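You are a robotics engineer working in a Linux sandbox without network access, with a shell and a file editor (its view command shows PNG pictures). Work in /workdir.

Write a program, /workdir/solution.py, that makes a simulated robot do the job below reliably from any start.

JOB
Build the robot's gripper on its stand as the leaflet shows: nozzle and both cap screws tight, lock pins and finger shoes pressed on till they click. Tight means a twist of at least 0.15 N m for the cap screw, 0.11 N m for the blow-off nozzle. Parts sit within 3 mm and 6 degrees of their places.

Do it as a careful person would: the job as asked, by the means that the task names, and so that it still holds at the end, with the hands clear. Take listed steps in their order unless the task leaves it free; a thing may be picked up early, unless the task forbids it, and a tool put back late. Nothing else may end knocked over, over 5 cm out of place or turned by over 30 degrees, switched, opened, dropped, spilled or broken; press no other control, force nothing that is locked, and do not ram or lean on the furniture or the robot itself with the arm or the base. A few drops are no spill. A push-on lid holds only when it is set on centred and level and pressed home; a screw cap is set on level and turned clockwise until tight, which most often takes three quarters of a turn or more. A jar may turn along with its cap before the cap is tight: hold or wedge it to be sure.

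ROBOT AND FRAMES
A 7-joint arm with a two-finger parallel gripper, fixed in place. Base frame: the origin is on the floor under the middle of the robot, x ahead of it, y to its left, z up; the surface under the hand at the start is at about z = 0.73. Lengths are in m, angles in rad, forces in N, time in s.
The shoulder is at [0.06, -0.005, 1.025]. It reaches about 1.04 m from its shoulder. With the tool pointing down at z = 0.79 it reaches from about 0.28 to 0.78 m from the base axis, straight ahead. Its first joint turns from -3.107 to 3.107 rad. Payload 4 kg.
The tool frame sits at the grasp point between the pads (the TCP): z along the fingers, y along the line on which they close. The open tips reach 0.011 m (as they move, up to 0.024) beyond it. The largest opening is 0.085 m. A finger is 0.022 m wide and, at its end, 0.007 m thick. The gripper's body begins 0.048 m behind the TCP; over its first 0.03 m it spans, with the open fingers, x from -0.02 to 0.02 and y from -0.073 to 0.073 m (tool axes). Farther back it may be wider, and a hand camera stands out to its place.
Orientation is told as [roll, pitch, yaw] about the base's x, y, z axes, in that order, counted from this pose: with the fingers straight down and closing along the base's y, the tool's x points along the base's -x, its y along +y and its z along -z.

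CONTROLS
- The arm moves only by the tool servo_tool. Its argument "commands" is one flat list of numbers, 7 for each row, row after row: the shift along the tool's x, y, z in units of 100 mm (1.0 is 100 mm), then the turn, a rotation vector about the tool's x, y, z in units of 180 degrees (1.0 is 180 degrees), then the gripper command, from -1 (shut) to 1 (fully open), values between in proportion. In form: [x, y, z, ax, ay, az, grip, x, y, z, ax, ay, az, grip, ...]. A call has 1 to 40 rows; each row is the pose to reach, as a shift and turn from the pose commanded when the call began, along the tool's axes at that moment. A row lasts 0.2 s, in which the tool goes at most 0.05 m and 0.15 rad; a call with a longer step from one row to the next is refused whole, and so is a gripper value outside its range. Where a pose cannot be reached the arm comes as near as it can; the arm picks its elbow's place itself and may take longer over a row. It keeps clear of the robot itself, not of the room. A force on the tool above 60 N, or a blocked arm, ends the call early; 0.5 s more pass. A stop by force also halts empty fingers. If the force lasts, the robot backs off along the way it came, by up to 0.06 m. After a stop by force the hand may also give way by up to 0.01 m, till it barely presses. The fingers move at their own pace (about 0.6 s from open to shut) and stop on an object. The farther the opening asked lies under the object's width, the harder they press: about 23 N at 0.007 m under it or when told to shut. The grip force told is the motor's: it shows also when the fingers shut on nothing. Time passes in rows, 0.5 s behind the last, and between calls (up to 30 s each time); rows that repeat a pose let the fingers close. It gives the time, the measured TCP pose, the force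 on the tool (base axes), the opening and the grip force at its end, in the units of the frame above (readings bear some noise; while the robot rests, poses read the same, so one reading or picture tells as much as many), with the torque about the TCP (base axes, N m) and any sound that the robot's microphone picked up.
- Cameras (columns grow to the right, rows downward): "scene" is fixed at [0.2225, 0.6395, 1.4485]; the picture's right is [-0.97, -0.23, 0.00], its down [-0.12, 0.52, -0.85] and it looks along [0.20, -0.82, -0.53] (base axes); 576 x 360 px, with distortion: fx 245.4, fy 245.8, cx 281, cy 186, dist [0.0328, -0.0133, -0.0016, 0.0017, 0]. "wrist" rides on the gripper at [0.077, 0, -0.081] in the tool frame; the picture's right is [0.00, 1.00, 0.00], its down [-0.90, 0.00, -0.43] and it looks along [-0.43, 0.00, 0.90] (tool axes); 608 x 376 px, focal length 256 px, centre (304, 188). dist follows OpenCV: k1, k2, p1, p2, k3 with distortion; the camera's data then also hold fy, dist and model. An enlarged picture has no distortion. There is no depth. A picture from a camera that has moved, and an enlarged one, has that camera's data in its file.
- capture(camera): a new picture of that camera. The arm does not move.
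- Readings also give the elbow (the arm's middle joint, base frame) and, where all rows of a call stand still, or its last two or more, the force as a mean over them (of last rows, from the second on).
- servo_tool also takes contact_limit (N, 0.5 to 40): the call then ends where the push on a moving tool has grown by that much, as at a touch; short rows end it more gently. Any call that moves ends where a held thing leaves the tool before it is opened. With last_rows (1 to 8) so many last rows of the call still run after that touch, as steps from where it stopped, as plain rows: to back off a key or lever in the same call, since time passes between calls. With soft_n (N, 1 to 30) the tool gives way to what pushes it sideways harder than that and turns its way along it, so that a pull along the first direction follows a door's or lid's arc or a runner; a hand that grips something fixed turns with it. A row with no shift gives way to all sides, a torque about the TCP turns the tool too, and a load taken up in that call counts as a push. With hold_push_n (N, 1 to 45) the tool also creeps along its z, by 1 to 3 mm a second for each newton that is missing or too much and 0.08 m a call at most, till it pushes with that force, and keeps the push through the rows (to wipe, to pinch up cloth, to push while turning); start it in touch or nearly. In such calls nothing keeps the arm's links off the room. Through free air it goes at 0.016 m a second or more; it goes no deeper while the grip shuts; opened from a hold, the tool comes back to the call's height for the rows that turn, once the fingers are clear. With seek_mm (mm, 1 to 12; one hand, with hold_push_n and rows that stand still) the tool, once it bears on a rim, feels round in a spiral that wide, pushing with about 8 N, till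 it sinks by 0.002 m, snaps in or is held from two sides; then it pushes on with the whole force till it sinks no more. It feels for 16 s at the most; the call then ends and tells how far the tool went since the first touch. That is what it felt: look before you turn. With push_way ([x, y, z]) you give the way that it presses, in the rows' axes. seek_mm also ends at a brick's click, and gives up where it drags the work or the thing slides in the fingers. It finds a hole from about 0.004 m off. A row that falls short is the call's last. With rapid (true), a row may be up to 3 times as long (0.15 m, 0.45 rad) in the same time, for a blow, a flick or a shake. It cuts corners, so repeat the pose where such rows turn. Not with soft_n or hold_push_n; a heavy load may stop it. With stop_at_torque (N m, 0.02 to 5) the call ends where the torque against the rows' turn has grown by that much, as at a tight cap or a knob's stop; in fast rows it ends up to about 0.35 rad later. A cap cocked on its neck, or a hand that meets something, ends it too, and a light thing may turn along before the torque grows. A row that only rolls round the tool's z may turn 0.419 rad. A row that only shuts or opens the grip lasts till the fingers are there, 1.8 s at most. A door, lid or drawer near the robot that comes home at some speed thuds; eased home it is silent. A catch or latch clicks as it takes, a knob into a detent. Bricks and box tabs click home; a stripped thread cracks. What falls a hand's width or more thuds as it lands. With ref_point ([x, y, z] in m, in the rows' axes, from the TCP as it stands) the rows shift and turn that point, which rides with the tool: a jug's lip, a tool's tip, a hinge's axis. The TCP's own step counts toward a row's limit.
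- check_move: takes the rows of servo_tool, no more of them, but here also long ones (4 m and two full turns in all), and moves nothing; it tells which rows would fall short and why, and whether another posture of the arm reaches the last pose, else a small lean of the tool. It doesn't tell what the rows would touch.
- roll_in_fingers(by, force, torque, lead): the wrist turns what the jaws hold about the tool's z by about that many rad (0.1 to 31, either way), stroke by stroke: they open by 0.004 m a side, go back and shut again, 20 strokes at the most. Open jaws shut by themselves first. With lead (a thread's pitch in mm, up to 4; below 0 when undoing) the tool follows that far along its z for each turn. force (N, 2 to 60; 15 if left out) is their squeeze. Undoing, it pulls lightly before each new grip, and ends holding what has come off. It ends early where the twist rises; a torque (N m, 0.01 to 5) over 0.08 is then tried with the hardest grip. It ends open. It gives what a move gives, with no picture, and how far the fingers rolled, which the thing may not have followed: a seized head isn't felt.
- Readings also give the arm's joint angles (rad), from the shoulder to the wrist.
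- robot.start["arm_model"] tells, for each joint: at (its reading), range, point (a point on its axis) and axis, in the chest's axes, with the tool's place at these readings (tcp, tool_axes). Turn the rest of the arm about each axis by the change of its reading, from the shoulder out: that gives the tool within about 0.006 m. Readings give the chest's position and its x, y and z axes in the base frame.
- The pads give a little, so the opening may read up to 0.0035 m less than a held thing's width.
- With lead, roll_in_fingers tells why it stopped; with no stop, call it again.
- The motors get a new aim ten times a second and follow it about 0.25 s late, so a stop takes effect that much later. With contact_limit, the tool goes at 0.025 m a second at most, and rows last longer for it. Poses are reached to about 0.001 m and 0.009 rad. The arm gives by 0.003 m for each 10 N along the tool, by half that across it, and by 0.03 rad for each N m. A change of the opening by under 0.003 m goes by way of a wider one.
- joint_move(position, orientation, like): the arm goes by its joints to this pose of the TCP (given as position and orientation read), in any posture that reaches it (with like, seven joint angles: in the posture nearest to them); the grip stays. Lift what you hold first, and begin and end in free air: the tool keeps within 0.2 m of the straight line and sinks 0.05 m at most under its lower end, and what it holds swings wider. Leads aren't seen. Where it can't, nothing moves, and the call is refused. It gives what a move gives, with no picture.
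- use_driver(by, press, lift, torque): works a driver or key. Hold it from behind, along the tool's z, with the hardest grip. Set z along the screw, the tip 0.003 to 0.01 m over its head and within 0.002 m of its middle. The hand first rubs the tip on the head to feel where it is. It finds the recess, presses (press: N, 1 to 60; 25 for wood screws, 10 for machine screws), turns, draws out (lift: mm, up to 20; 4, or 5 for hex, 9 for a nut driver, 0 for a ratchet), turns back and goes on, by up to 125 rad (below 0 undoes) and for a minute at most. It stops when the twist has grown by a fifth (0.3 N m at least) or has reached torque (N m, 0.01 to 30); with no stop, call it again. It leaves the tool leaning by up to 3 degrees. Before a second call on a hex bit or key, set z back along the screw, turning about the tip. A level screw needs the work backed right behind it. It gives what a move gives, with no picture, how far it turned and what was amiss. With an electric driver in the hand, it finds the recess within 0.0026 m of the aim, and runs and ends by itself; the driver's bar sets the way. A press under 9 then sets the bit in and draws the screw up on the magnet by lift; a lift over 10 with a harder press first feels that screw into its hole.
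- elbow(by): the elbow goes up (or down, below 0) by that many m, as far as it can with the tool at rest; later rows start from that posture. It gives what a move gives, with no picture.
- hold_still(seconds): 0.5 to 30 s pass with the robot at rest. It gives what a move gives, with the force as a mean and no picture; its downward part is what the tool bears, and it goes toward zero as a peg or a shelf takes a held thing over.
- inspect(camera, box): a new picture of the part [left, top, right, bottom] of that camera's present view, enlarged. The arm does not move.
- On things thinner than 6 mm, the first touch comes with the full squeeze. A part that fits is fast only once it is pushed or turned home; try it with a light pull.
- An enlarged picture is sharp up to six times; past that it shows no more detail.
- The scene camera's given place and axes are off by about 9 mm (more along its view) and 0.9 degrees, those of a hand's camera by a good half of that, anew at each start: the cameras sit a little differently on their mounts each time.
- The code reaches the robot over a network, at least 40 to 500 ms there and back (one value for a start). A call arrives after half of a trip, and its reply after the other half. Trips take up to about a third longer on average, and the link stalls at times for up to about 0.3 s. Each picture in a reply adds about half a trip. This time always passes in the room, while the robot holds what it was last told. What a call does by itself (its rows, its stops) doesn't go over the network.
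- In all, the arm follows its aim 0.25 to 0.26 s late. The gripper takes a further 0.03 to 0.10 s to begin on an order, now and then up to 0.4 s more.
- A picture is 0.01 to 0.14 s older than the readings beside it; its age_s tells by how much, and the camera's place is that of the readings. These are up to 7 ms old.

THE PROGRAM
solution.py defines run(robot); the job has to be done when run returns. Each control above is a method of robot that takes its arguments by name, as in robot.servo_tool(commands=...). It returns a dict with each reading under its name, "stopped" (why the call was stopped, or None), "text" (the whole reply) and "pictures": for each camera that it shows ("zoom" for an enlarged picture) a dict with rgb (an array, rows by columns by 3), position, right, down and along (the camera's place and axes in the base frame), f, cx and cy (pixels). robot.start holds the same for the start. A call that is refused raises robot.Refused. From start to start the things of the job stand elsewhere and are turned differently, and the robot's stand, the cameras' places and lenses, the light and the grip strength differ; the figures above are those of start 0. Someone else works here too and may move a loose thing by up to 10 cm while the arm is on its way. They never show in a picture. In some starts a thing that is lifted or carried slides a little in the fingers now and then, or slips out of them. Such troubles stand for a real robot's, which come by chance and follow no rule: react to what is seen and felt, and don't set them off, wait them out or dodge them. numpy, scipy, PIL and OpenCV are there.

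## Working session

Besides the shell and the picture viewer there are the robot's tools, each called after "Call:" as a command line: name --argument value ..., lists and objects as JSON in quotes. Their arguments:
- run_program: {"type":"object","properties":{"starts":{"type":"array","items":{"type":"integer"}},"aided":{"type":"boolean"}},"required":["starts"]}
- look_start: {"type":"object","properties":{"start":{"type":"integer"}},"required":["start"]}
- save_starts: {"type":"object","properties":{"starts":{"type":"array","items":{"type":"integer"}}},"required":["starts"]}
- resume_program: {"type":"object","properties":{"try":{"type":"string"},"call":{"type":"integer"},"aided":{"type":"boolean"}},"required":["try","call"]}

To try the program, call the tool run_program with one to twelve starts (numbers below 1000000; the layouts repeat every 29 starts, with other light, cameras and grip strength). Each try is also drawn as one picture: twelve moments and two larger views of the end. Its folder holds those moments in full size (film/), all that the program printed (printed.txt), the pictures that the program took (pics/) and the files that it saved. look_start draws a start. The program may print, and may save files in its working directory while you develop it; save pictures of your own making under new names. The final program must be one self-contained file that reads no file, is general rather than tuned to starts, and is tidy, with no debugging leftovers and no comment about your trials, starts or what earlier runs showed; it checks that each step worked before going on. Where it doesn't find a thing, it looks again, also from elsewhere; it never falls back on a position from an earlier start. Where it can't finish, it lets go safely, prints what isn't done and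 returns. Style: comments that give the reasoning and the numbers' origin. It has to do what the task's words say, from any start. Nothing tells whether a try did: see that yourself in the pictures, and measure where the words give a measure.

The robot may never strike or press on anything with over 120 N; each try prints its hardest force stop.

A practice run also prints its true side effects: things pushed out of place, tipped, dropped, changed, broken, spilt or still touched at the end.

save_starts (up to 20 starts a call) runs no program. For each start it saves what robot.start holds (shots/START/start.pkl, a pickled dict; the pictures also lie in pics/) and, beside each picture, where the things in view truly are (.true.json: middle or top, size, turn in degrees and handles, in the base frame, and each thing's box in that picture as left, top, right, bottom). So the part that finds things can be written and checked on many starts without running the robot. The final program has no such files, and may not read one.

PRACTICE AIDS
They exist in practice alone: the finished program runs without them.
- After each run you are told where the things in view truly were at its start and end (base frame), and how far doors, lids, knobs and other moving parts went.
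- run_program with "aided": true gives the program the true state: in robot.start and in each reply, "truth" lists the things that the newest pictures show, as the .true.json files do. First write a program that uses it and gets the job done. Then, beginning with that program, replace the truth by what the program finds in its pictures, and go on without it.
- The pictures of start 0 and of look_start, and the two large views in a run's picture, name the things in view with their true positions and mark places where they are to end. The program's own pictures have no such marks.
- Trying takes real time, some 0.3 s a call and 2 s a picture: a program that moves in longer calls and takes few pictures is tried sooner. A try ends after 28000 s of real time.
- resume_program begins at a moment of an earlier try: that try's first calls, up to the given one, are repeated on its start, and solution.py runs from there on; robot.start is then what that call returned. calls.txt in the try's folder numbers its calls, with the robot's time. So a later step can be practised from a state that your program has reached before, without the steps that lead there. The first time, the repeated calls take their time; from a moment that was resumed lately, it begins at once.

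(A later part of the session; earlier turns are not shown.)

```bash
cd /workdir; cat src/d_vision.py
```

```text
# ---------------------------------------------------------------- seeing

# A colour is (a, b, light): the logs of red / green, blue / green and the brightness. Pictures are
# first scaled till the bench mat has its usual RGB, which cancels the camera's cast and exposure.
# Then grey has a = b = 0 and the mat has light = 0.
MAT_RGB = np.array([92, 112, 91], np.float32)
# Per material: two ends of the line of its hues, its range of light and its usual light.
LOOKS = np.array([
    (-0.21, -0.23, -0.15, -0.15, -0.9, 0.2, 0.0),     # MAT
    (-0.09, -0.03, -0.03, 0.02, -0.6, 0.2, -0.1),     # SLATE
    (0.03, -0.16, 0.02, -0.05, -0.3, 0.9, 0.5),       # CREAM
    (0.03, -0.14, 0.00, 0.00, -0.9, 0.9, 0.5),        # PAPER
    (-0.04, -0.03, 0.02, 0.05, -4.0, -0.3, -0.8),     # BLACK
    (-0.03, -0.03, 0.02, 0.02, 0.3, 2.0, 0.6),        # BRIGHT
    (-0.17, -0.17, 0.00, 0.02, -1.6, 0.6, -0.5),      # MIRROR
    (-0.17, -0.17, 0.00, 0.02, -1.6, 0.3, -0.45),     # DIM
    (0.04, -0.13, 0.00, 0.00, -0.6, 0.7, -0.1),       # SHEEN
    (-0.17, -0.17, 0.00, 0.02, -4.0, 0.0, -0.9),      # HOLE
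    (-0.19, 0.20, -0.60, 0.55, -1.2, 0.4, 0.0),       # BLUE
    (0.25, -0.09, 1.25, -0.22, -1.2, 0.4, 0.0),       # RED
    (0.30, -0.27, 0.72, -0.90, -0.9, 0.5, 0.0),       # ORANGE
    (0.08, -0.40, 0.18, -1.50, -0.9, 0.7, 0.0),       # YELLOW
    (0.10, -0.30, 0.33, -1.30, -0.9, 0.7, 0.0),       # BRASS
    (-0.42, -0.34, -1.10, -0.64, -1.0, 0.4, 0.0)])    # GREEN


def misfit(colours, material):
    """From 0 (looks like the material) to 1 (not at all); material may differ pixel by pixel."""
    look = LOOKS[material]
    start, line = look[..., :2], look[..., 2:4] - look[..., :2]
    hue, light = colours[..., :2], colours[..., 2]
    along = np.clip(((hue - start) * line).sum(-1) / (line ** 2).sum(-1), 0, 1)
    nearest = start + along[..., None] * line
    leeway = 0.05 + 0.14 * np.linalg.norm(nearest, axis=-1) + 0.12 * np.maximum(-light - 0.5, 0)
    off = ((hue - nearest) ** 2).sum(-1) / leeway ** 2
    off += ((light - np.clip(light, look[..., 4], look[..., 5])) / 0.22) ** 2
    floor = np.where((material >= MIRROR) & (material <= HOLE), 0.25, 0.0)      # these fit too much
    return floor + (1 - floor) * (1 - np.exp(-off))


def tones(colours):
    """Colours with the saturation squashed, so that a thing's lit and shaded sides read alike."""
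    hue = colours[..., :2]
    return np.concatenate([hue / np.sqrt((hue ** 2).sum(-1, keepdims=True) + 0.09), 0.7 * colours[..., 2:]], -1)


def contrasts():
    """For each two materials the step in tones to be expected between them; zero where none is sure."""
    usual = tones(np.c_[(LOOKS[:, :2] + LOOKS[:, 2:4]) / 2, LOOKS[:, 6]])
    table = np.zeros((HAND + 1, HAND + 1, 3))
    for a, b in itertools.permutations(range(len(LOOKS)), 2):
        step = usual[a] - usual[b]
        if HOLE in (a, b):
            step = step * (0, 0, 1) * (not {a, b} & {MAT, BLACK, *VAGUE})
        elif max(a, b) >= BLUE:
            step = step * (1, 1, BLACK in (a, b))
        elif MIRROR in (a, b):
            step = step * (BRIGHT in (a, b))
        elif {a, b} == {SHEEN, MAT}:
            step = step * (1, 1, 0)
        elif DIM in (a, b):
            step = step * (0, 0, 1) * (not {a, b} & {SLATE, BLACK})
        table[a, b] = step * (np.linalg.norm(step) > 0.25)
    return table


CONTRAST = contrasts()


class Camera:
    """What all wrist pictures share: the errors of the mount and of the height, and the colour of the mat."""

    MOUNT = frame((0, 1, 0), (-0.4303, 0, 0.9027), (76.9, 0, -81.5))

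    def __init__(self, rgb):
        self.error, self.rise = np.eye(4), 0.0
        pixels = rgb[::4, ::4].reshape(-1, 3).astype(np.float32)
        green = (pixels[:, 1] > 1.07 * pixels[:, 0]) & (pixels[:, 1] > 1.11 * pixels[:, 2])
        self.gain = MAT_RGB / np.median(pixels[green if green.any() else ~green], axis=0)


class View:
    """One picture of the wrist camera."""

    def __init__(self, picture, camera, opening):
        self.rgb, self.f, self.camera = picture["rgb"], picture["f"], camera
        self.centre = np.array([picture["cx"], picture["cy"]]) - 0.5
        self.size = np.array(self.rgb.shape[1::-1])
        self.given = frame(picture["right"], picture["along"], np.array(picture["position"]) * 1000)
        self.hand = Thing(hand_shape(round(opening), round(opening)), shift(z=camera.rise) @ self.given @ inv(camera.MOUNT))
        self.exposure = 0.0
        sample = self.colour_of(self.rgb[::6, ::6])
        mat = np.linalg.norm(sample[..., :2] - self.colour_of(MAT_RGB / camera.gain)[:2], axis=-1) < 0.05
        if mat.mean() > 0.25:
            self.exposure = float(np.clip(np.percentile(sample[mat, 2], 60), -0.3, 0.3))

    @property
    def pose(self):
        return shift(z=self.camera.rise) @ self.given @ self.camera.error

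    def colour_of(self, rgb):
        scaled = np.minimum(rgb * self.camera.gain, 255 * self.camera.gain.min())       # burnt-out white stays white
        red, green, blue = np.moveaxis(np.log(scaled + 8), -1, 0)                       # 8 calms the grain in black
        light = (red + green + blue) / 3 - np.log(MAT_RGB + 8).mean() - self.exposure
        return np.stack([red - green, blue - green, light], -1)

    def colours(self, pixels, blur=1):
        rgb = cv2.blur(self.rgb, (blur, blur)) if blur > 1 else self.rgb
        return self.colour_of(cv2.remap(rgb, pixels.astype(np.float32), None, cv2.INTER_LINEAR,
                                        borderMode=cv2.BORDER_REPLICATE))

    def pixels(self, points):
        local = carry(inv(self.pose), points)
        return self.centre + self.f * local[..., :2] / np.maximum(local[..., 2:], 1.0)

    def rays(self, pixels):
        flat = (np.asarray(pixels, float) - self.centre) / self.f
        return unit(np.concatenate([flat, np.ones_like(flat[..., :1])], -1)) @ self.pose[:3, :3].T

    def within(self, pixels, margin=0.0):
        return ((pixels >= margin) & (pixels <= self.size - 1 - margin)).all(-1)

    def grain(self, point):
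        """The size of a pixel at the point."""
        return max(carry(inv(self.pose), point)[2], 1.0) / self.f

    def shows(self, thing):
        """Whether a good part of the thing is in the picture."""
        return bool(self.within(self.pixels(thing.middle), -0.3 * thing.shape.radius / self.grain(thing.middle)))


class Outline:
    """The edges of a thing that should be seen in a view, and the search for them."""

    def __init__(self, thing, view, others):
        self.thing, self.view, self.grain = thing, view, view.grain(thing.middle)
        eye, scene = view.pose[:3, 3], [thing, view.hand, *others]
        flanks = thing.shape.flanks(carry(inv(thing.pose), eye))
        points, ways = (np.vstack(pair) for pair in zip(thing.shape.edges, flanks))
        world = carry(thing.pose, points)
        pixels, far = view.pixels(world), np.linalg.norm(world - eye, axis=1)
        along = view.pixels(carry(thing.pose, points + ways)) - pixels
        keep = view.within(pixels, 3) & (np.linalg.norm(along, axis=1) * self.grain > 0.15)
        keep[keep] = cast(scene, eye, unit(world[keep] - eye))[0] > far[keep] - 0.4
        points, pixels, far, normals = points[keep], pixels[keep], far[keep], unit(along[keep])[:, ::-1] * (1, -1)
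        aside = normals * max(1.5, 0.7 / self.grain)
        length, material, owner = (x.reshape(2, -1) for x in
                                   cast(scene, eye, view.rays(np.vstack([pixels + aside, pixels - aside]))))
        steps = CONTRAST[material[0], material[1]]
        keep = steps.any(1) & (owner == 0).any(0) & ((owner == 0) | (length > far - 3)).all(0)
        self.points, self.normals, self.steps = points[keep], normals[keep], steps[keep]
        self.pair = (material.min(0) * HAND + material.max(0))[keep]
        self.outward = np.sign(material[0] - material[1])[keep]

    def search(self, reach):
        """How far (mm) along its normal each edge is found, and how strong it is (1: as expected)."""
        stride = max(1.0, reach / self.grain / 8)
        offsets = np.arange(-2 - (n := max(2, round(reach / self.grain / stride))), n + 3) * stride
        pixels = self.view.pixels(carry(self.thing.pose, self.points))
        profile = tones(self.view.colours(pixels[:, None] + self.normals[:, None] * offsets[:, None]))
        signal = (profile * self.steps[:, None]).sum(2) / (self.steps ** 2).sum(1)[:, None]
        rise = (signal[:, 4:] + 2 * signal[:, 3:-1] - 2 * signal[:, 1:-3] - signal[:, :-4]) / 3
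        offsets, each = offsets[2:-2], np.arange(len(rise))
        peaks = np.where((rise[:, 1:-1] >= rise[:, 2:]) & (rise[:, 1:-1] >= rise[:, :-2]), rise[:, 1:-1], 0)
        best = 1 + (np.minimum(peaks, 0.8) * np.exp(-(offsets[1:-1] / offsets[-1]) ** 2)).argmax(1)
        before, top, after = (rise[each, best + k] for k in (-1, 0, 1))
        fine = np.clip((after - before) / np.maximum(2 * (2 * top - after - before), 1e-6), -0.5, 0.5)
        return (offsets[best] + fine * stride) * self.grain, peaks[each, best - 1]

    def agreement(self):
        """The share of the edges that is found where it should be."""
        leeway = max(0.6, 1.2 * self.grain)
        offset, strength = self.search(2 * leeway)
        return float(np.mean(np.clip(strength / 0.35, 0, 1) * np.exp(-0.5 * (offset / leeway) ** 2)))


def fit(thing, views, others, reach, leeway=(20, 20, 0.2, 0.002, 0.002, 1), axes=np.eye(3), calibrate=False):
    """Moves the thing till its edges lie on those in the views; returns the share that does.

    reach (mm) is how far off it may be. leeway tells how freely it shifts along and turns about
    the axes; the default is that of a thing at rest on a known surface. With calibrate, the error
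    of the camera's mount is found as well.
    """
    spread = np.r_[leeway, (6, 6, 6, 0.012, 0.012, 0.012) if calibrate else ()]
    moved, outlines = np.zeros(len(spread)), []
    for round_, reach in enumerate(np.geomspace(max(reach, 1.0), 0.8, 3 + int(2 * np.log(max(reach, 1.0))))):
        if round_ % 2 == 0:
            outlines = [o for o in (Outline(thing, v, others) for v in views if v.shows(thing)) if len(o.points) > 5]
        if not outlines:
            return 0.0
        # Blur and bevels move all edges between two materials alike; each such pair gets its own unknown.
        pairs = np.unique(np.concatenate([o.pair for o in outlines]))
        rows, errors, weights, scales = [], [], [], []
        for o in outlines:
            offset, strength = o.search(reach)
            world, C = carry(thing.pose, o.points), o.view.pose
            local = carry(inv(C), world)
            normal = np.c_[o.normals, -(o.normals * local[:, :2]).sum(1) / local[:, 2]]
            normal *= o.view.f * o.grain / local[:, 2:]
            way = normal @ C[:3, :3].T
            mount = [-normal, np.cross(normal, local)] if calibrate else []
            rows.append(np.hstack([way @ axes, np.cross(world - thing.middle, way) @ axes, *mount,
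                                   (o.pair[:, None] == pairs) * o.outward[:, None]]))
            errors.append(offset)
            sigma = max(0.15, 0.6 * o.grain)
            weights.append(np.clip(strength / 0.5, 0, 1) ** 2 * min(1, 30 / len(offset)) / sigma ** 2)
            scales.append(np.full(len(offset), max(reach / 3, sigma)))
        J, error, weight, scale = np.vstack(rows), *map(np.concatenate, (errors, weights, scales))
        prior = np.r_[spread, np.full(len(pairs), 0.25)] ** -2
        step = np.zeros(J.shape[1])
        for widen in (3, 1.5, 1, 1):
            w = weight / (1 + ((error - J @ step) / scale / widen) ** 2) ** 2
            step = np.linalg.solve(J.T @ (J * w[:, None]) + np.diag(prior),
                                   J.T @ (w * error) - prior * np.r_[moved, np.zeros(len(pairs))])
        moved += step[:len(moved)]
        middle, twist, axis = thing.middle, axes @ step[3:6], thing.pose[:3, 2]
        twist -= axis * (twist @ axis) * thing.shape.spins
        thing.pose = shift(*middle + axes @ step[:3]) @ turn(*twist) @ shift(*-middle) @ thing.pose
        if calibrate:
            camera = views[0].camera
            camera.error = camera.error @ shift(*step[6:9]) @ turn(*step[9:12])
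    return float(np.average([o.agreement() for o in outlines], weights=[len(o.points) for o in outlines]))


class Patch:
    """A coarse cut-out of a view round a point, to try how well a shape would explain it."""

    def __init__(self, view, point, shape, others, span=0.0):
        self.eye, self.shape = view.pose[:3, 3], shape
        grain = max(shape.radius / 16, view.grain(point))
        self.half, self.slack = int(shape.radius / grain) + 3, int(span / grain)
        steps = np.arange(-self.half - self.slack, self.half + self.slack + 1) * grain
        across = frame(view.pose[:3, 0], point - self.eye, point)
        points = carry(across, np.dstack([*np.meshgrid(steps, steps), np.zeros((len(steps),) * 2)]))
        self.rays, pixels = unit(points - self.eye), view.pixels(points)
        colours = view.colours(pixels, int(grain / view.grain(point)) | 1)
        self.length, material, _ = (x.reshape(pixels.shape[:2]) for x in
                                    cast([view.hand, *others], self.eye, self.rays.reshape(-1, 3)))
        self.seen = view.within(pixels) & (material != HAND)
        self.unexplained = misfit(colours, np.where(self.seen, material, MAT)) * self.seen
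        materials = {*shape.solids[:, 7].astype(int), *shape.marks[:, 4].astype(int)}
        materials = materials - {STEEL} | {BRIGHT, *VAGUE} if STEEL in materials else materials
        self.gains = {m: np.maximum(self.unexplained - misfit(colours, m), 0 if m in VAGUE else -1) * self.seen
                      for m in materials}

    def match(self, pose):
        """The pose shifted level to where it explains most, and how much that is (1: all of the shape)."""
        thing, size = Thing(self.shape, pose), 2 * self.half + 1
        window = np.s_[self.slack:self.slack + size, self.slack:self.slack + size]
        length, material, _ = (x.reshape(size, size) for x in cast([thing], self.eye, self.rays[window].reshape(-1, 3)))
        inside = np.isfinite(length) & ((length < self.length[window]) | (self.slack > 0))
        # What is left unexplained right beside the shape speaks against it.
        border = cv2.dilate(inside.astype(np.uint8), np.ones((5, 5), np.uint8)) > inside
        layers = [(gain, inside & (material == m)) for m, gain in self.gains.items()]
        score = sum(cv2.matchTemplate(image.astype(np.float32), mask.astype(np.float32), cv2.TM_CCORR)
                    for image, mask in layers + [(-0.4 * self.unexplained, border)])
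        row, column = np.unravel_index(score.argmax(), score.shape)
        ray = self.rays[row + self.half, column + self.half]
        middle = self.eye + ray * (thing.middle[2] - self.eye[2]) / ray[2]
        telling = inside & self.seen[window] & ~np.isin(material, VAGUE)
        return shift(*middle - thing.middle) @ pose, score.max(), int(telling.sum())


def explains(thing, views, others):
    """How much better the views are understood with the thing than without: 1 is as much as can be."""
    gain = area = 0.0
    for view in views:
        _, score, pixels = Patch(view, thing.middle, thing.shape, others).match(thing.pose)
        gain, area = gain + score, area + pixels
    return gain / max(area, 20)


def belief(thing, views, others, reach, **options):
    """Fits the thing and tells how surely it is there, by its edges and by its colours."""
    edges = fit(thing, views, others, reach, **options)
    return edges * float(np.clip(explains(thing, [v for v in views if v.shows(thing)], others) / 0.4, 0, 1))


def blobs(view, material, things, smallest, largest):
    """Rays to the middles of the stains of a material that the things do not account for."""
    rgb = cv2.resize(view.rgb, None, fx=0.5, fy=0.5, interpolation=cv2.INTER_AREA)
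    colours = view.colour_of(rgb)
    wrong = misfit(colours, material)
    rows, columns = np.nonzero(wrong < 0.5)
    expected = cast([view.hand, *things], view.pose[:3, 3], view.rays(2 * np.c_[columns, rows] + 0.5))[1]
    better = misfit(colours[rows, columns], np.minimum(expected, GREEN)) - wrong[rows, columns] > 0.35
    mask = np.zeros(wrong.shape, np.uint8)
    mask[rows, columns] = better & (expected != HAND) & (expected != PAPER)
    mask = cv2.morphologyEx(mask, cv2.MORPH_OPEN, np.ones((2, 2), np.uint8))
    _, _, stats, centres = cv2.connectedComponentsWithStats(cv2.dilate(mask, np.ones((3, 3), np.uint8)))
    found = []
    for (left, top, width, height, area), centre in zip(stats[1:], centres[1:]):
        ray = view.rays(2 * centre + 0.5)
        if ray[2] < -0.4:
            area = area * (2 * view.grain(view.pose[:3, 3] + ray * (BENCH - view.pose[2, 3]) / ray[2])) ** 2
            cut = min(left, top) == 0 or left + width == mask.shape[1] or top + height == mask.shape[0]
            if smallest < area < largest:
                found.append((ray, area, cut))
    return found


SURE, LIKELY = 0.5, 0.2         # beliefs: true finds mostly score over 0.6, look-alikes under 0.3
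LYING, UPSIDE_DOWN = turn(y=PI / 2), turn(x=PI)
# Per shape: the material that gives it away, the middle and area of that material's stain, and
# the ways in which it can lie besides standing.
SIGNS = {
    STAND: (BRIGHT, (0, 0, 40), 5000, []),
    TRAY: (CREAM, (0, 0, 28), 28000, []),
    HOLDER: (CREAM, (0, 0, 30), 2400, []),
    KEY: (GREEN, (0, 0, 116), 1500, [turn(x=1.515)]),
    PLATE: (BLUE, (16, 0, 10), 10000, []),
    BODY: (BLACK, (0, -10, 35), 2500, [turn(x=-PI / 2)]),
    FINGER: (BRIGHT, (0, 0, 20), 600, [turn(x=PI / 2), turn(x=-PI / 2), turn(y=-PI / 2), turn(y=2.1)]),
    NOZZLE: (BRASS, (0, 0, 45), 600, [LYING]),
    SHOE: (ORANGE, (0, 0, 10), 450, [LYING, turn(x=PI / 2)]),
    SENSOR: (YELLOW, (0, 0, 32), 250, [turn(y=1.62), UPSIDE_DOWN]),
    PIN: (RED, (0, 0, 27), 270, [LYING, UPSIDE_DOWN]),
    SCREW: (BLACK, (0, 0, 20), 150, [turn(y=1.39), UPSIDE_DOWN]),
    DOWEL: (BRIGHT, (0, 0, 25), 100, [LYING])}


def at_rest(shape, rest):
    """The pose of the shape, turned like this, on a surface at height 0."""
    return shift(z=-carry(rest, shape.skin)[:, 2].min()) @ rest


def supported(thing, things):
    """The pose of a loose thing shifted up or down till it rests on the bench, on a flat top or in its hole of the tray.

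    In any other hole, whose depth is not known, it stays where it is.
    """
    lowest, floor = thing.skin()[:, 2].min(), BENCH
    standing = thing.pose[2, 2] > 0.6
    above = np.r_[(thing.pose[:3, 3] if standing else thing.middle)[:2], thing.middle[2] + 10]
    for below in (t for t in things if t.shape in (STAND, TRAY, PLATE, HOLDER)):
        (length,), (material,), _ = cast([below], above, -UP[None])
        floor = max(floor, above[2] - length)
        if below.shape is TRAY and thing.shape.name in TRAY_HOLES and standing:
            holes, radius, depth = TRAY_HOLES[thing.shape.name]
            if np.linalg.norm(carry(inv(below.pose), above)[:2] - holes, axis=1).min() < radius:
                return shift(z=BENCH + 28 - depth - lowest) @ thing.pose
        if material == HOLE and standing and lowest < floor:
            return thing.pose
    return shift(z=floor - lowest) @ thing.pose


def guesses(shape, view, ray, things):
    """Poses that would put a stain of the shape on this ray, the likeliest first."""
    _, stain, _, rests = SIGNS[shape]
    eye, starts = view.pose[:3, 3], []
    for rest in [at_rest(shape, rest) for rest in (np.eye(4), *rests)]:
        lowered, heights = eye - carry(rest, stain)[2] * UP, [BENCH]
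        for floor in (t for t in things if t.shape in (STAND, TRAY, PLATE, HOLDER)):
            length = cast([floor], lowered, ray[None])[0][0]
            heights += [lowered[2] + ray[2] * length] if np.isfinite(length) else []
            if floor.shape is TRAY and shape.name in TRAY_HOLES and rest[2, 2] > 0.9:
                if floor.distance(eye + ray[None] * (BENCH + 28 - lowered[2]) / ray[2])[0] < 25:
                    heights.append(BENCH + 28 - TRAY_HOLES[shape.name][2])
        starts += [shift(z=height) @ rest for height in heights]
    ranked = []
    for start in starts:
        point = eye + ray * (carry(start, shape.middle)[2] - eye[2]) / ray[2]
        patch = Patch(view, point, shape, things, span=max(8, 0.6 * shape.radius))
        yaws = [0] if shape.spins and abs(start[2, 2]) > 0.9 else np.arange(0, 2 * PI, PI / 12)
        poses = [turn(z=yaw) @ start for yaw in yaws]
        matches = [patch.match(shift(*point - carry(pose, shape.middle)) @ pose)[:2] for pose in poses]
        ranked += sorted(matches, key=lambda match: -match[1])[:2 if rests else 4]
    best = max(score for _, score in ranked)
    ranked.sort(key=lambda match: -match[1] * (1.5 if match[0][2, 2] > 0.9 else 1))
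    return [pose for pose, score in ranked[:6] if score > 0.45 * best > 0]


def best_views(thing, views, count=4):
    return sorted((v for v in views if v.within(v.pixels(thing.middle), 8)), key=lambda v: v.grain(thing.middle))[:count]


def search(shape, views, things, wanted, allowed=lambda point: True):
    """Likely things of this shape that the views show besides the known ones, the surest first."""
    material, _, area, _ = SIGNS[shape]
    seeds = [(cut, -min(size, area) * ray[2] ** 2, view, ray) for view in views
             for ray, size, cut in blobs(view, material, things, area / 5, area * 5)]
    found, tried = [], []
    for _, _, view, ray in sorted(seeds, key=lambda seed: seed[:2]):
        sure = [thing for thing in found if thing.belief > SURE]
        if len(sure) >= wanted or len(tried) >= 24:
            break
        eye = view.pose[:3, 3]
        spot = eye + ray * (BENCH + shape.middle[2] - eye[2]) / ray[2]
        if (not allowed(spot) or sum(np.linalg.norm(spot - old) < shape.radius for old in tried) > 1
                or any(np.linalg.norm(np.cross(t.middle - eye, ray)) < 0.8 * shape.radius for t in sure)):
            continue
        tried.append(spot)
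        for pose in guesses(shape, view, ray, things + sure):
            thing = Thing(shape, pose)
            thing.belief = belief(thing, best_views(thing, views), things + sure, 3 + shape.radius / 8,
                                  leeway=(20, 20, 4, 0.002, 0.002, 1)) * (1.0 if thing.upright else 0.75)
            rivals = [f for f in found if np.linalg.norm(f.middle - thing.middle) < 0.9 * shape.radius]
            if thing.belief > max([LIKELY] + [rival.belief for rival in rivals]):
                found = [f for f in found if f not in rivals] + [thing]
    return sorted(found, key=lambda f: -f.belief)


def find_leaflet(views, stand, things):
    """The leaflet, which leans back by 27 degrees somewhere behind the stand; views[0] is a wide one."""
    leaflet = Thing(LEAFLET, stand.pose @ shift(y=200) @ turn(x=-0.468))
    for span in (200, 60):
        patch, middle = Patch(views[0], leaflet.middle, LEAFLET, things, span), leaflet.middle
        leaflet.pose = max((patch.match(shift(*middle) @ turn(z=yaw) @ shift(*-middle) @ leaflet.pose)
                            for yaw in np.linspace(-1, 1, 9) * span / 500), key=lambda match: match[1])[0]
    leaflet.belief = fit(leaflet, views, things, 25, leeway=(40, 40, 0.2, 0.002, 0.002, 1))
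    return leaflet


def hollow(pose, view):
    """Whether the face at the foot of a shoe with this pose is darker in its middle than round its rim."""
    middle, rim = np.mgrid[-2:3, -6:7, 0:1].T[0], np.mgrid[-6:7:12, -9:10, 0:1].T[0]
    middle, rim = (np.median(view.colours(view.pixels(carry(pose, points)))[..., 2]) for points in (middle, rim))
    return rim - middle > 0.3


def socket_heading(screw, view):
    """The way in which a flat of the screw's socket faces; round the socket's rim it is darkest at the flats."""
    a = np.linspace(0, 2 * PI, 72, endpoint=False)
    rings = carry(screw.pose, (0, 0, 26)) + np.arange(2.7, 4.1, 0.15)[:, None, None] * np.c_[np.cos(a), np.sin(a), 0 * a]
    return np.angle(-(view.colours(view.pixels(rings))[..., 2] * np.exp(6j * a)).sum()) / 6


def find_tip(pose, view):
    """Where the tip of an upright key near this pose is seen against the tray, at the same height; or None.

    The shaft mirrors the tray and is only a little darker, but its edges are sharper than any shadow's.
    """
    def sharp(image):
        return cv2.GaussianBlur(image, (0, 0), 0.4 / grain) - cv2.GaussianBlur(image, (0, 0), 0.15 / grain)

    def bar(low):
        a = (np.arange(6) + 0.5) * PI / 3
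        corners = carry(pose, [(3.46 * np.cos(b), 3.46 * np.sin(b), z) for b in a for z in (low, 40)])
        hull = cv2.convexHull(np.int32(16 * (view.pixels(corners) - view.pixels(pose[:3, 3]) + half)))
        return sharp(cv2.fillConvexPoly(np.zeros((2 * half + 1,) * 2, np.float32), hull, 1.0, shift=4))

    grain = view.grain(pose[:3, 3])
    half = int(5.5 / grain)
    pattern = bar(-40) / 2 - bar(0)         # the sides count against a place where they go on past the tip
    colours = view.colour_of(view.rgb).astype(np.float32)
    handle = cv2.blur(np.float32(colours[..., 0] < -0.3), (half // 3,) * 2) > 0.02
    edges = np.clip(sharp(colours[..., 2]), -0.03, 0.03) * ~handle
    _, score, _, corner = cv2.minMaxLoc(cv2.matchTemplate(edges, pattern, cv2.TM_CCOEFF_NORMED))
    eye, ray = view.pose[:3, 3], view.rays(np.add(corner, half))
    return eye + ray * (pose[2, 3] - eye[2]) / ray[2] if score > 0.3 else None      # a true tip scores over 0.4
```

```bash
cd /workdir; cat src/e_plan.py
```

```text
# ---------------------------------------------------------------- planning

HOVER = 45.0        # the empty hand comes to a grip straight along its fingers from this far
LEANS = np.radians([0] + [s * a for a in (8, 15, 22, 30, 38, 45, 52, 58, 65, 72, 90, 118, 152) for s in (1, -1)])
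# Per part: the middle of the faces to grip, how far the tips go past it, how far the pads may
# sit to one side, and the part's width along its y and, if it can be gripped so, along its x.
HOLDS = {PLATE: ((15.5, 0, 8.5), 5.5, 28, [54]), BODY: ((0, 0, 33), 5.5, 14, [44]),
         FINGER: ((-13, 0, 34), 8, 7, [24, 12]), SHOE: ((0, 0, 11), 6, 7, [24, 16]),
         KEY: ((0, 0, 114), 12, 7, [18, 72]), DOWEL: ((0, 0, 21), 7, 7, [10]), SCREW: ((0, 0, 22), 7, 7, [13]),
         NOZZLE: ((0, 0, 54), 9, 7, [20]), SENSOR: ((0, 0, 34), 7, 7, [14]), PIN: ((0, 0, 28), 5, 7, [16])}


def clearance(mover, things, enough=30.0):
    """The least distance from a moving thing to the bench and to the things, up to enough."""
    least = min(enough, carry(mover.pose, mover.shape.corners)[:, 2].min() - BENCH)
    rough = mover.distance(np.reshape([t.middle for t in things], (-1, 3))) - [t.shape.radius for t in things]
    for index in np.argsort(rough):
        for a, b, points in ((mover, things[index], things[index].shape.skin), (things[index], mover, mover.shape.corners)):
            if rough[index] < least and least > 0:
                least = a.shape.nearest(carry(inv(a.pose) @ b.pose, points), least)
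    return least


class Grips:
    """Ways to hold a shape round a centre: the tool's poses in the shape's frame, the widths and the costs."""

    def __init__(self, centre, poses, width, cost):
        self.centre, self.poses, self.width, self.cost = (np.array(x) for x in (centre, poses, width, cost))
        self.straight = self.poses[:, 2, 2] < -0.999
        self.centred = self.straight & (abs(self.poses[:, :2, 3] - self.centre[:2]).max(1) < 0.1)
        self.corners = np.array([carry(pose, hand_shape(width, width + 6).corners)
                                 for pose, width in zip(self.poses, self.width)], np.float32)


@functools.lru_cache(None)
def usual_grips(shape):
    centre, depth, play, widths = HOLDS[shape]
    ways = [(0, widths[0])] if shape.spins else [(k * PI / 2 + half, width) for k, width in enumerate(widths)
                                                 for half in (0, PI)]
    return Grips(centre, *zip(*[
        (shift(*centre) @ turn(z=yaw) @ turn(y=lean + PI) @ shift(aside * play, 0, depth + deeper - tip_reach(width)),
         width, 0.3 * (lean != 0) + 0.5 * abs(aside) + 0.2 * abs(deeper) + 0.2 * (width != widths[0]))
        for yaw, width in ways for lean in LEANS for aside in (0, 0.55, -0.55, 1, -1)
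        for deeper in (0, -1.5, -3, -5, -8, 3) if depth + deeper >= 2]))


def room_to_grip(tool, width, opening, things):
    """The least room, up to 4 mm, that the hand has as it comes to a grip and shuts."""
    room = 4.0
    for back in (0, 14, 30, HOVER):
        if room > 0:
            room = clearance(Thing(hand_shape(width, opening), tool @ shift(z=-back)), things, room)
    return room


class Station:
    """A pose at which a part can rest, with the cost of each way to hold it there.

    depth is how far the part slides in to get there. The costs leave out the things round about
    till confirm has looked at them.
    """

    def __init__(self, shape, pose, depth, things, allowed=True, spins=None, grips=None):
        self.shape, self.pose, self.depth, self.things, self.grips = shape, pose, depth, things, grips or usual_grips(shape)
        spins = spins or (24 if shape.spins else 2 if shape is SHOE else 1)         # turns that change nothing
        self.poses = np.array([pose @ turn(z=2 * PI * k / spins) for k in range(spins)])
        self.way = pose[:3, 2] if pose[2, 2] > 0.6 else UP                          # the way out
        tools = self.poses[:, None] @ self.grips.poses
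        lowest = np.array([(self.grips.corners @ P[2, :3].astype(np.float32)).min(1) + P[2, 3] for P in self.poses])
        tilt, roll = np.arccos(np.clip(-tools[..., 2, 2], -1, 1)), abs(tools[..., 2, 1])
        self.cost = (strain(tools) + strain(tools @ shift(z=-HOVER)) + strain(shift(*self.way * (depth + 20)) @ tools)) / 3
        self.cost += tilt ** 2 + 4 * roll
        self.cost[(lowest < BENCH + 0.5) | (tilt > 1.3) | (roll > 0.3) | np.logical_not(allowed)] = np.inf
        self.openings, self.unsettled = {}, np.ones(self.cost.shape, bool)

    def choice(self, grip):
        """The part's and the tool's pose, and the opening to come and go with."""
        spin = self.cost[:, grip].argmin()
        return self.poses[spin], self.poses[spin] @ self.grips.poses[grip], self.openings.get((spin, grip))

    def confirm(self, grip):
        """Settles the cost of a grip among the things; tells whether it was settled before."""
        width, settled = self.grips.width[grip], True
        while np.isfinite(self.cost[:, grip].min()) and self.choice(grip)[2] is None:
            settled, spin, (pose, tool, _) = False, self.cost[:, grip].argmin(), self.choice(grip)
            prices = [(np.inf, width)]
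            proven = len(self.grips.cost) == 1
            if proven or clearance(Thing(hand_shape(width + 1, width + 12), tool), [Thing(self.shape, pose)]) > 0.2:
                # Wide open fingers forgive a poor aim, narrow ones fit into tight places.
                for opening, price in ((width + 12, 0.0), (width + 6, 0.4)):
                    if min(prices)[0] > 0.4:
                        room = room_to_grip(tool, width, opening, self.things)
                        prices.append((price + 0.3 * (4 - room) if room >= 0.5 else np.inf, opening))
            price, self.openings[spin, grip] = min(prices)
            self.cost[spin, grip] += price
            self.unsettled[spin, grip] = False
            if len(self.openings) > 2500:           # so many blocked grips leave little hope for the others
                self.cost[self.unsettled] = np.inf
        return settled

    def suits(self, grip):
        self.confirm(grip)
        return bool(np.isfinite(self.cost[:, grip].min()))


def route(stations, goals=1):
    """The cheapest chain of (station, grip, next station) from the first station to one of the last goals, or None."""
    while goals:
        best = np.array([station.cost.min(0) for station in stations], np.float32)
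        pairs = best[:, None] + (best + stations[0].grips.cost.astype(np.float32))
        length, before = dijkstra(pairs.min(2) + 4.0, indices=0, return_predecessors=True)     # 4 for each new grip
        hops, b = [], len(stations) - goals + length[-goals:].argmin()
        if not np.isfinite(length[b]):
            break
        while b:
            hops.insert(0, (stations[before[b]], pairs[before[b], b].argmin(), stations[b]))
            b = before[b]
        if all([station.confirm(grip) for a, grip, b in hops for station in (a, b)]):
            return hops
    return None


def best_grip(station):
    """The cheapest grip at a station."""
    hops = route([station, station])
    if not hops:
        raise Trouble(f"the fingers do not get to the {station.shape.name}")
    return hops[0][1]


def free_spots(shape, stand, things):
    """The two roomiest and handiest places on the bench before the stand."""
    spots = carry(stand.pose, np.mgrid[-300:381:40, -230:-100:40, 0:1].reshape(3, -1).T)
    room = np.min([t.distance(spots + 10 * UP) for t in things], axis=0) - np.hypot(*(shape.high.max(0) - shape.middle)[:2])
    price = np.maximum(90 - room, 0) + abs(np.linalg.norm((spots - SHOULDER)[:, :2], axis=1) - 500) / 4
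    spots = [spots[k] for k in np.argsort(price) if room[k] > 15]
    return spots[:1] + [spot for spot in spots if np.linalg.norm(spot - spots[0]) > 150][:1]


def on_the_bench(shape, rest, spots, things, **options):
    """Stations at these spots for a shape that rests like this, turned all ways."""
    rest = at_rest(shape, rest @ shift(*-shape.middle))
    return [Station(shape, shift(*spot) @ turn(z=yaw) @ rest, 0, things, **options)
            for spot in spots for yaw in np.arange(0, 2 * PI, PI / 4)]


def parking(shape, stand, tray, things, **options):
    """Stations at which to set a part down for a while: the tray's holes for thin ones, else the bench."""
    name = SCREW.name if shape is KEY else shape.name
    if name not in TRAY_HOLES:
        return on_the_bench(shape, np.eye(4), free_spots(shape, stand, things), things, **options)
    holes, _, depth = TRAY_HOLES[name]
    # A part that has entered its hole slides down the rest by itself; the key is led to the bottom.
    depth = depth if shape is KEY else 6
    poses = [tray.pose @ shift(x, y, 28 - depth) @ turn(z=yaw) for x, y in holes
             for yaw in np.arange(0, 2 * PI, PI / 4 if shape is KEY else 2 * PI)]
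    return [Station(shape, pose, depth, things, **options) for pose in poses
            if clearance(Thing(shape, shift(z=depth) @ pose), [t for t in things if t is not tray]) > 3]


def resting(part, things):
    """The station at which a part rests now; its depth is how far the part must rise to come free."""
    way = part.pose[:3, 2] if part.pose[2, 2] > 0.6 else UP
    depth = next((d for d in range(0, 46, 3)
                  if clearance(Thing(part.shape, shift(*way * (d + 2)) @ part.pose), things, 1) >= 1), 45)
    return Station(part.shape, part.pose, depth, things)


def plan(start, goal, stand, tray):
    """The hops from start to goal, by way of parking places if need be. With no goal, any of these will do."""
    hops = route([start, goal]) if goal else None
    if not hops:
        upright = parking(start.shape, stand, tray, start.things)
        goals = [goal] if goal else upright
        hops = route([start, *upright * bool(goal), *goals], len(goals))
    if not hops:
        spots = free_spots(start.shape, stand, start.things)[:1]
        lying = [station for rest in SIGNS[start.shape][3] if abs(rest[2, 2]) < 0.3
                 for station in on_the_bench(start.shape, rest, spots, start.things)]
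        hops = route([start, *lying, *upright * bool(goal), *goals], len(goals))
    return hops


def pinch(part, things, random):
    """For a part that no usual grip gets at: a station with any grip that lifts it, or None.

    Grips are drawn at random and the best of them are varied. They may use a pad's corner alone,
    or come askew, for the shutting fingers turn a loose part square.
    """
    shape = part.shape
    skin = shape.surface(max(0.7, shape.radius / 40))

    def under_pads(tips, border):
        local = carry(inv(tips), skin)
        inside = np.minimum(11 - abs(local[:, 0]), -local[:, 2])
        return local[inside > -border], inside[inside > -border]

    def judge(numbers, to_beat):
        yaw, lean, roll, x, z, play = numbers
        tips = inv(part.pose) @ shift(*part.middle) @ turn(z=yaw) @ turn(y=PI + lean) @ turn(x=roll) @ shift(x, 0, z)
        across = tips[:3, 1]
        normal = unit(across * ((1, 1, 0) if shape.spins and abs(across[2]) < 0.7 else abs(across) == abs(across).max()))
        askew, points = angle_between(across, normal), under_pads(tips, 1)[0]
        if askew > 0.65 or abs(roll) > 0.3 or not len(points):
            return np.inf, None
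        low, high = points.min(0), points.max(0)
        centre, opening = carry(tips, (low + high) / 2), round(high[1] - low[1] + 2 * play)
        tips = tips @ shift(y=(low[1] + high[1]) / 2)
        square = shift(*centre) @ turn(*unit(np.cross(across, normal)) * askew) @ shift(*-centre) @ tips
        points, inside = under_pads(square, 0)
        if not len(points) or max(opening, np.ptp(points[:, 1])) > WIDEST:
            return np.inf, None
        y = points[:, 1]
        width, ends = round(np.ptp(y)), (y > y.max() - 0.1, y < y.min() + 0.1)
        grip = square @ shift(0, (y.max() + y.min()) / 2, -tip_reach(width))
        tool = part.pose @ tips @ shift(z=-tip_reach(width))
        # Each margin guards against an aim that is off by a millimetre or so.
        margins = [min(inside[end].max() for end in ends) - 2.5, play - 1]
        lever = np.linalg.norm((carry(part.pose, centre) - part.middle)[:2])
        cost = (strain(np.array([tool, tool @ shift(z=-HOVER), shift(z=HOVER) @ tool])).mean() + 0.3 * lean ** 2
                + 2 * askew + lever / 40 + 3 * np.exp(-np.array(margins)).sum())
        if cost >= to_beat or clearance(Thing(hand_shape(opening, opening), tool), [part]) < 1:
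            return np.inf, None
        margins.append(room_to_grip(tool, width, opening, things))
        return cost + 3 * np.exp(-margins[-1]), (min(margins), tool, grip, centre, width, opening)

    spread = np.array([PI, 1.2, 0.2, 11 + shape.radius / 3, shape.radius / 2 + 6, 2])
    draws = spread * random.uniform(-1, 1, (2000, 6)) + (0, 0, 0, 0, 0, 3.5)
    results = []
    for cost, numbers in sorted(((judge(n, 20)[0], n) for n in draws), key=lambda draw: draw[0])[:8]:
        for share in np.geomspace(0.15, 0.01, 160):
            trial = numbers + share * spread * random.normal(size=6) * (0.5, 1, 3, 1, 1, 2) * (random.random(6) < 0.5)
            cost, numbers = min((cost, numbers), (judge(trial, cost)[0], trial), key=lambda draw: draw[0])
        results.append(judge(numbers, np.inf))
    results = [result for result in results if result[1] and result[1][0] > 0.3]
    if not results:
        return None
    _, tool, grip, centre, width, opening = min(results, key=lambda result: result[0])[1]
    station = Station(shape, tool @ inv(grip), resting(part, things).depth, things, spins=1,
                      grips=Grips(centre, [grip], [width], [0.0]))
    station.cost[:], station.openings, station.way = 0.0, {(0, 0): opening}, UP
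    return station


def rescue(part, things, stand, random):
    """The hop that takes a part from a tight or far place to a free one, resting as it does now; or None."""
    start = pinch(part, things, random)
    for pose in (part.pose, start.pose) if start else ():
        ends = on_the_bench(part.shape, shift(*-pose[:3, 3]) @ pose, free_spots(part.shape, stand, things), things,
                            spins=1, grips=start.grips)
        if hops := route([start, *ends], len(ends)):
            return hops
    return None


def path(A, B, opening, held, things):
    """Poses that take the tool from A to B clear of the things, or None. held has its pose in the tool's frame."""
    movers = [Thing(hand_shape(round(opening), round(opening)), np.eye(4)), *([held] if held else [])]

    def room(T, enough):
        return min(clearance(Thing(m.shape, T @ m.pose), things, enough) for m in movers)

    def raised(T, height):
        lowest = min(carry(T @ m.pose, m.shape.corners)[:, 2].min() for m in movers)
        outward = unit((T[:3, 3] - SHOULDER) * (1, 1, 0))
        tries = (shift(*UP * max(BENCH + height - lowest, 0) + outward * k * s) @ T for k in range(0, 200, 15) for s in (-1, 1))
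        return next((U for U in tries if np.isfinite(strain(U))), T)

    best, chosen = -np.inf, None
    ends = [(T, min(room(T, 20), 20)) for T in (A, B)]
    # A part that has not been seen yet is 85 mm tall at the most, so only short ways stay lower.
    for height in (0, 95, 140, 190, 240, 300)[gap(A, B)[0] > 70:]:
        up, over = raised(A, height), raised(B, height)
        poses = (straight(A, up, 35) + [up]) * (gap(A, up)[0] > 1) + swing(up, over) + (swing(over, B) if gap(over, B)[0] > 1 else [])
        worst = np.inf
        for T in [T for P, Q in zip([A] + poses, poses) for T in straight(P, Q, 18)]:
            # The arm cuts corners, so 20 mm are wanted, less only near ends that have less.
            wanted = min(20, *(have + 0.15 * gap(end, T)[0] - 2 for end, have in ends))
            worst = min(worst, room(T, wanted + 1) - wanted, room(T, 1.0) * 100)
            if worst < best:
                break
        if worst > best:
            best, chosen = worst, poses
        if best >= 0:
            break
    return chosen if best > -10 else None


def view_poses(point, distance, lean, up):
    """Tool poses from which the camera sees the point above the fingers, the nearest to the wish first.

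    lean is how far the line of sight goes sideways for each mm down; up is the way that the picture's top points.
    """
    outward = unit((point - SHOULDER) * (1, 1, 0))
    changes = itertools.product(np.arange(-0.5, 1.2, 0.1), np.arange(-0.9, 0.91, 0.3), (1, 0.85, 0.7, 1.3))
    for tilt, roll, share in sorted(changes, key=lambda c: abs(c[0]) + 0.5 * abs(c[1]) + 1.5 * abs(1 - c[2])):
        along = unit(np.tan(tilt) * outward + lean - UP)
        camera = frame(np.cross(along, up), along, point - along * max(distance * share, min(distance, 200)))
        T = camera @ turn(z=roll) @ turn(x=-0.15) @ inv(Camera.MOUNT)
        if strain(T) < 0.6:
            yield T
```

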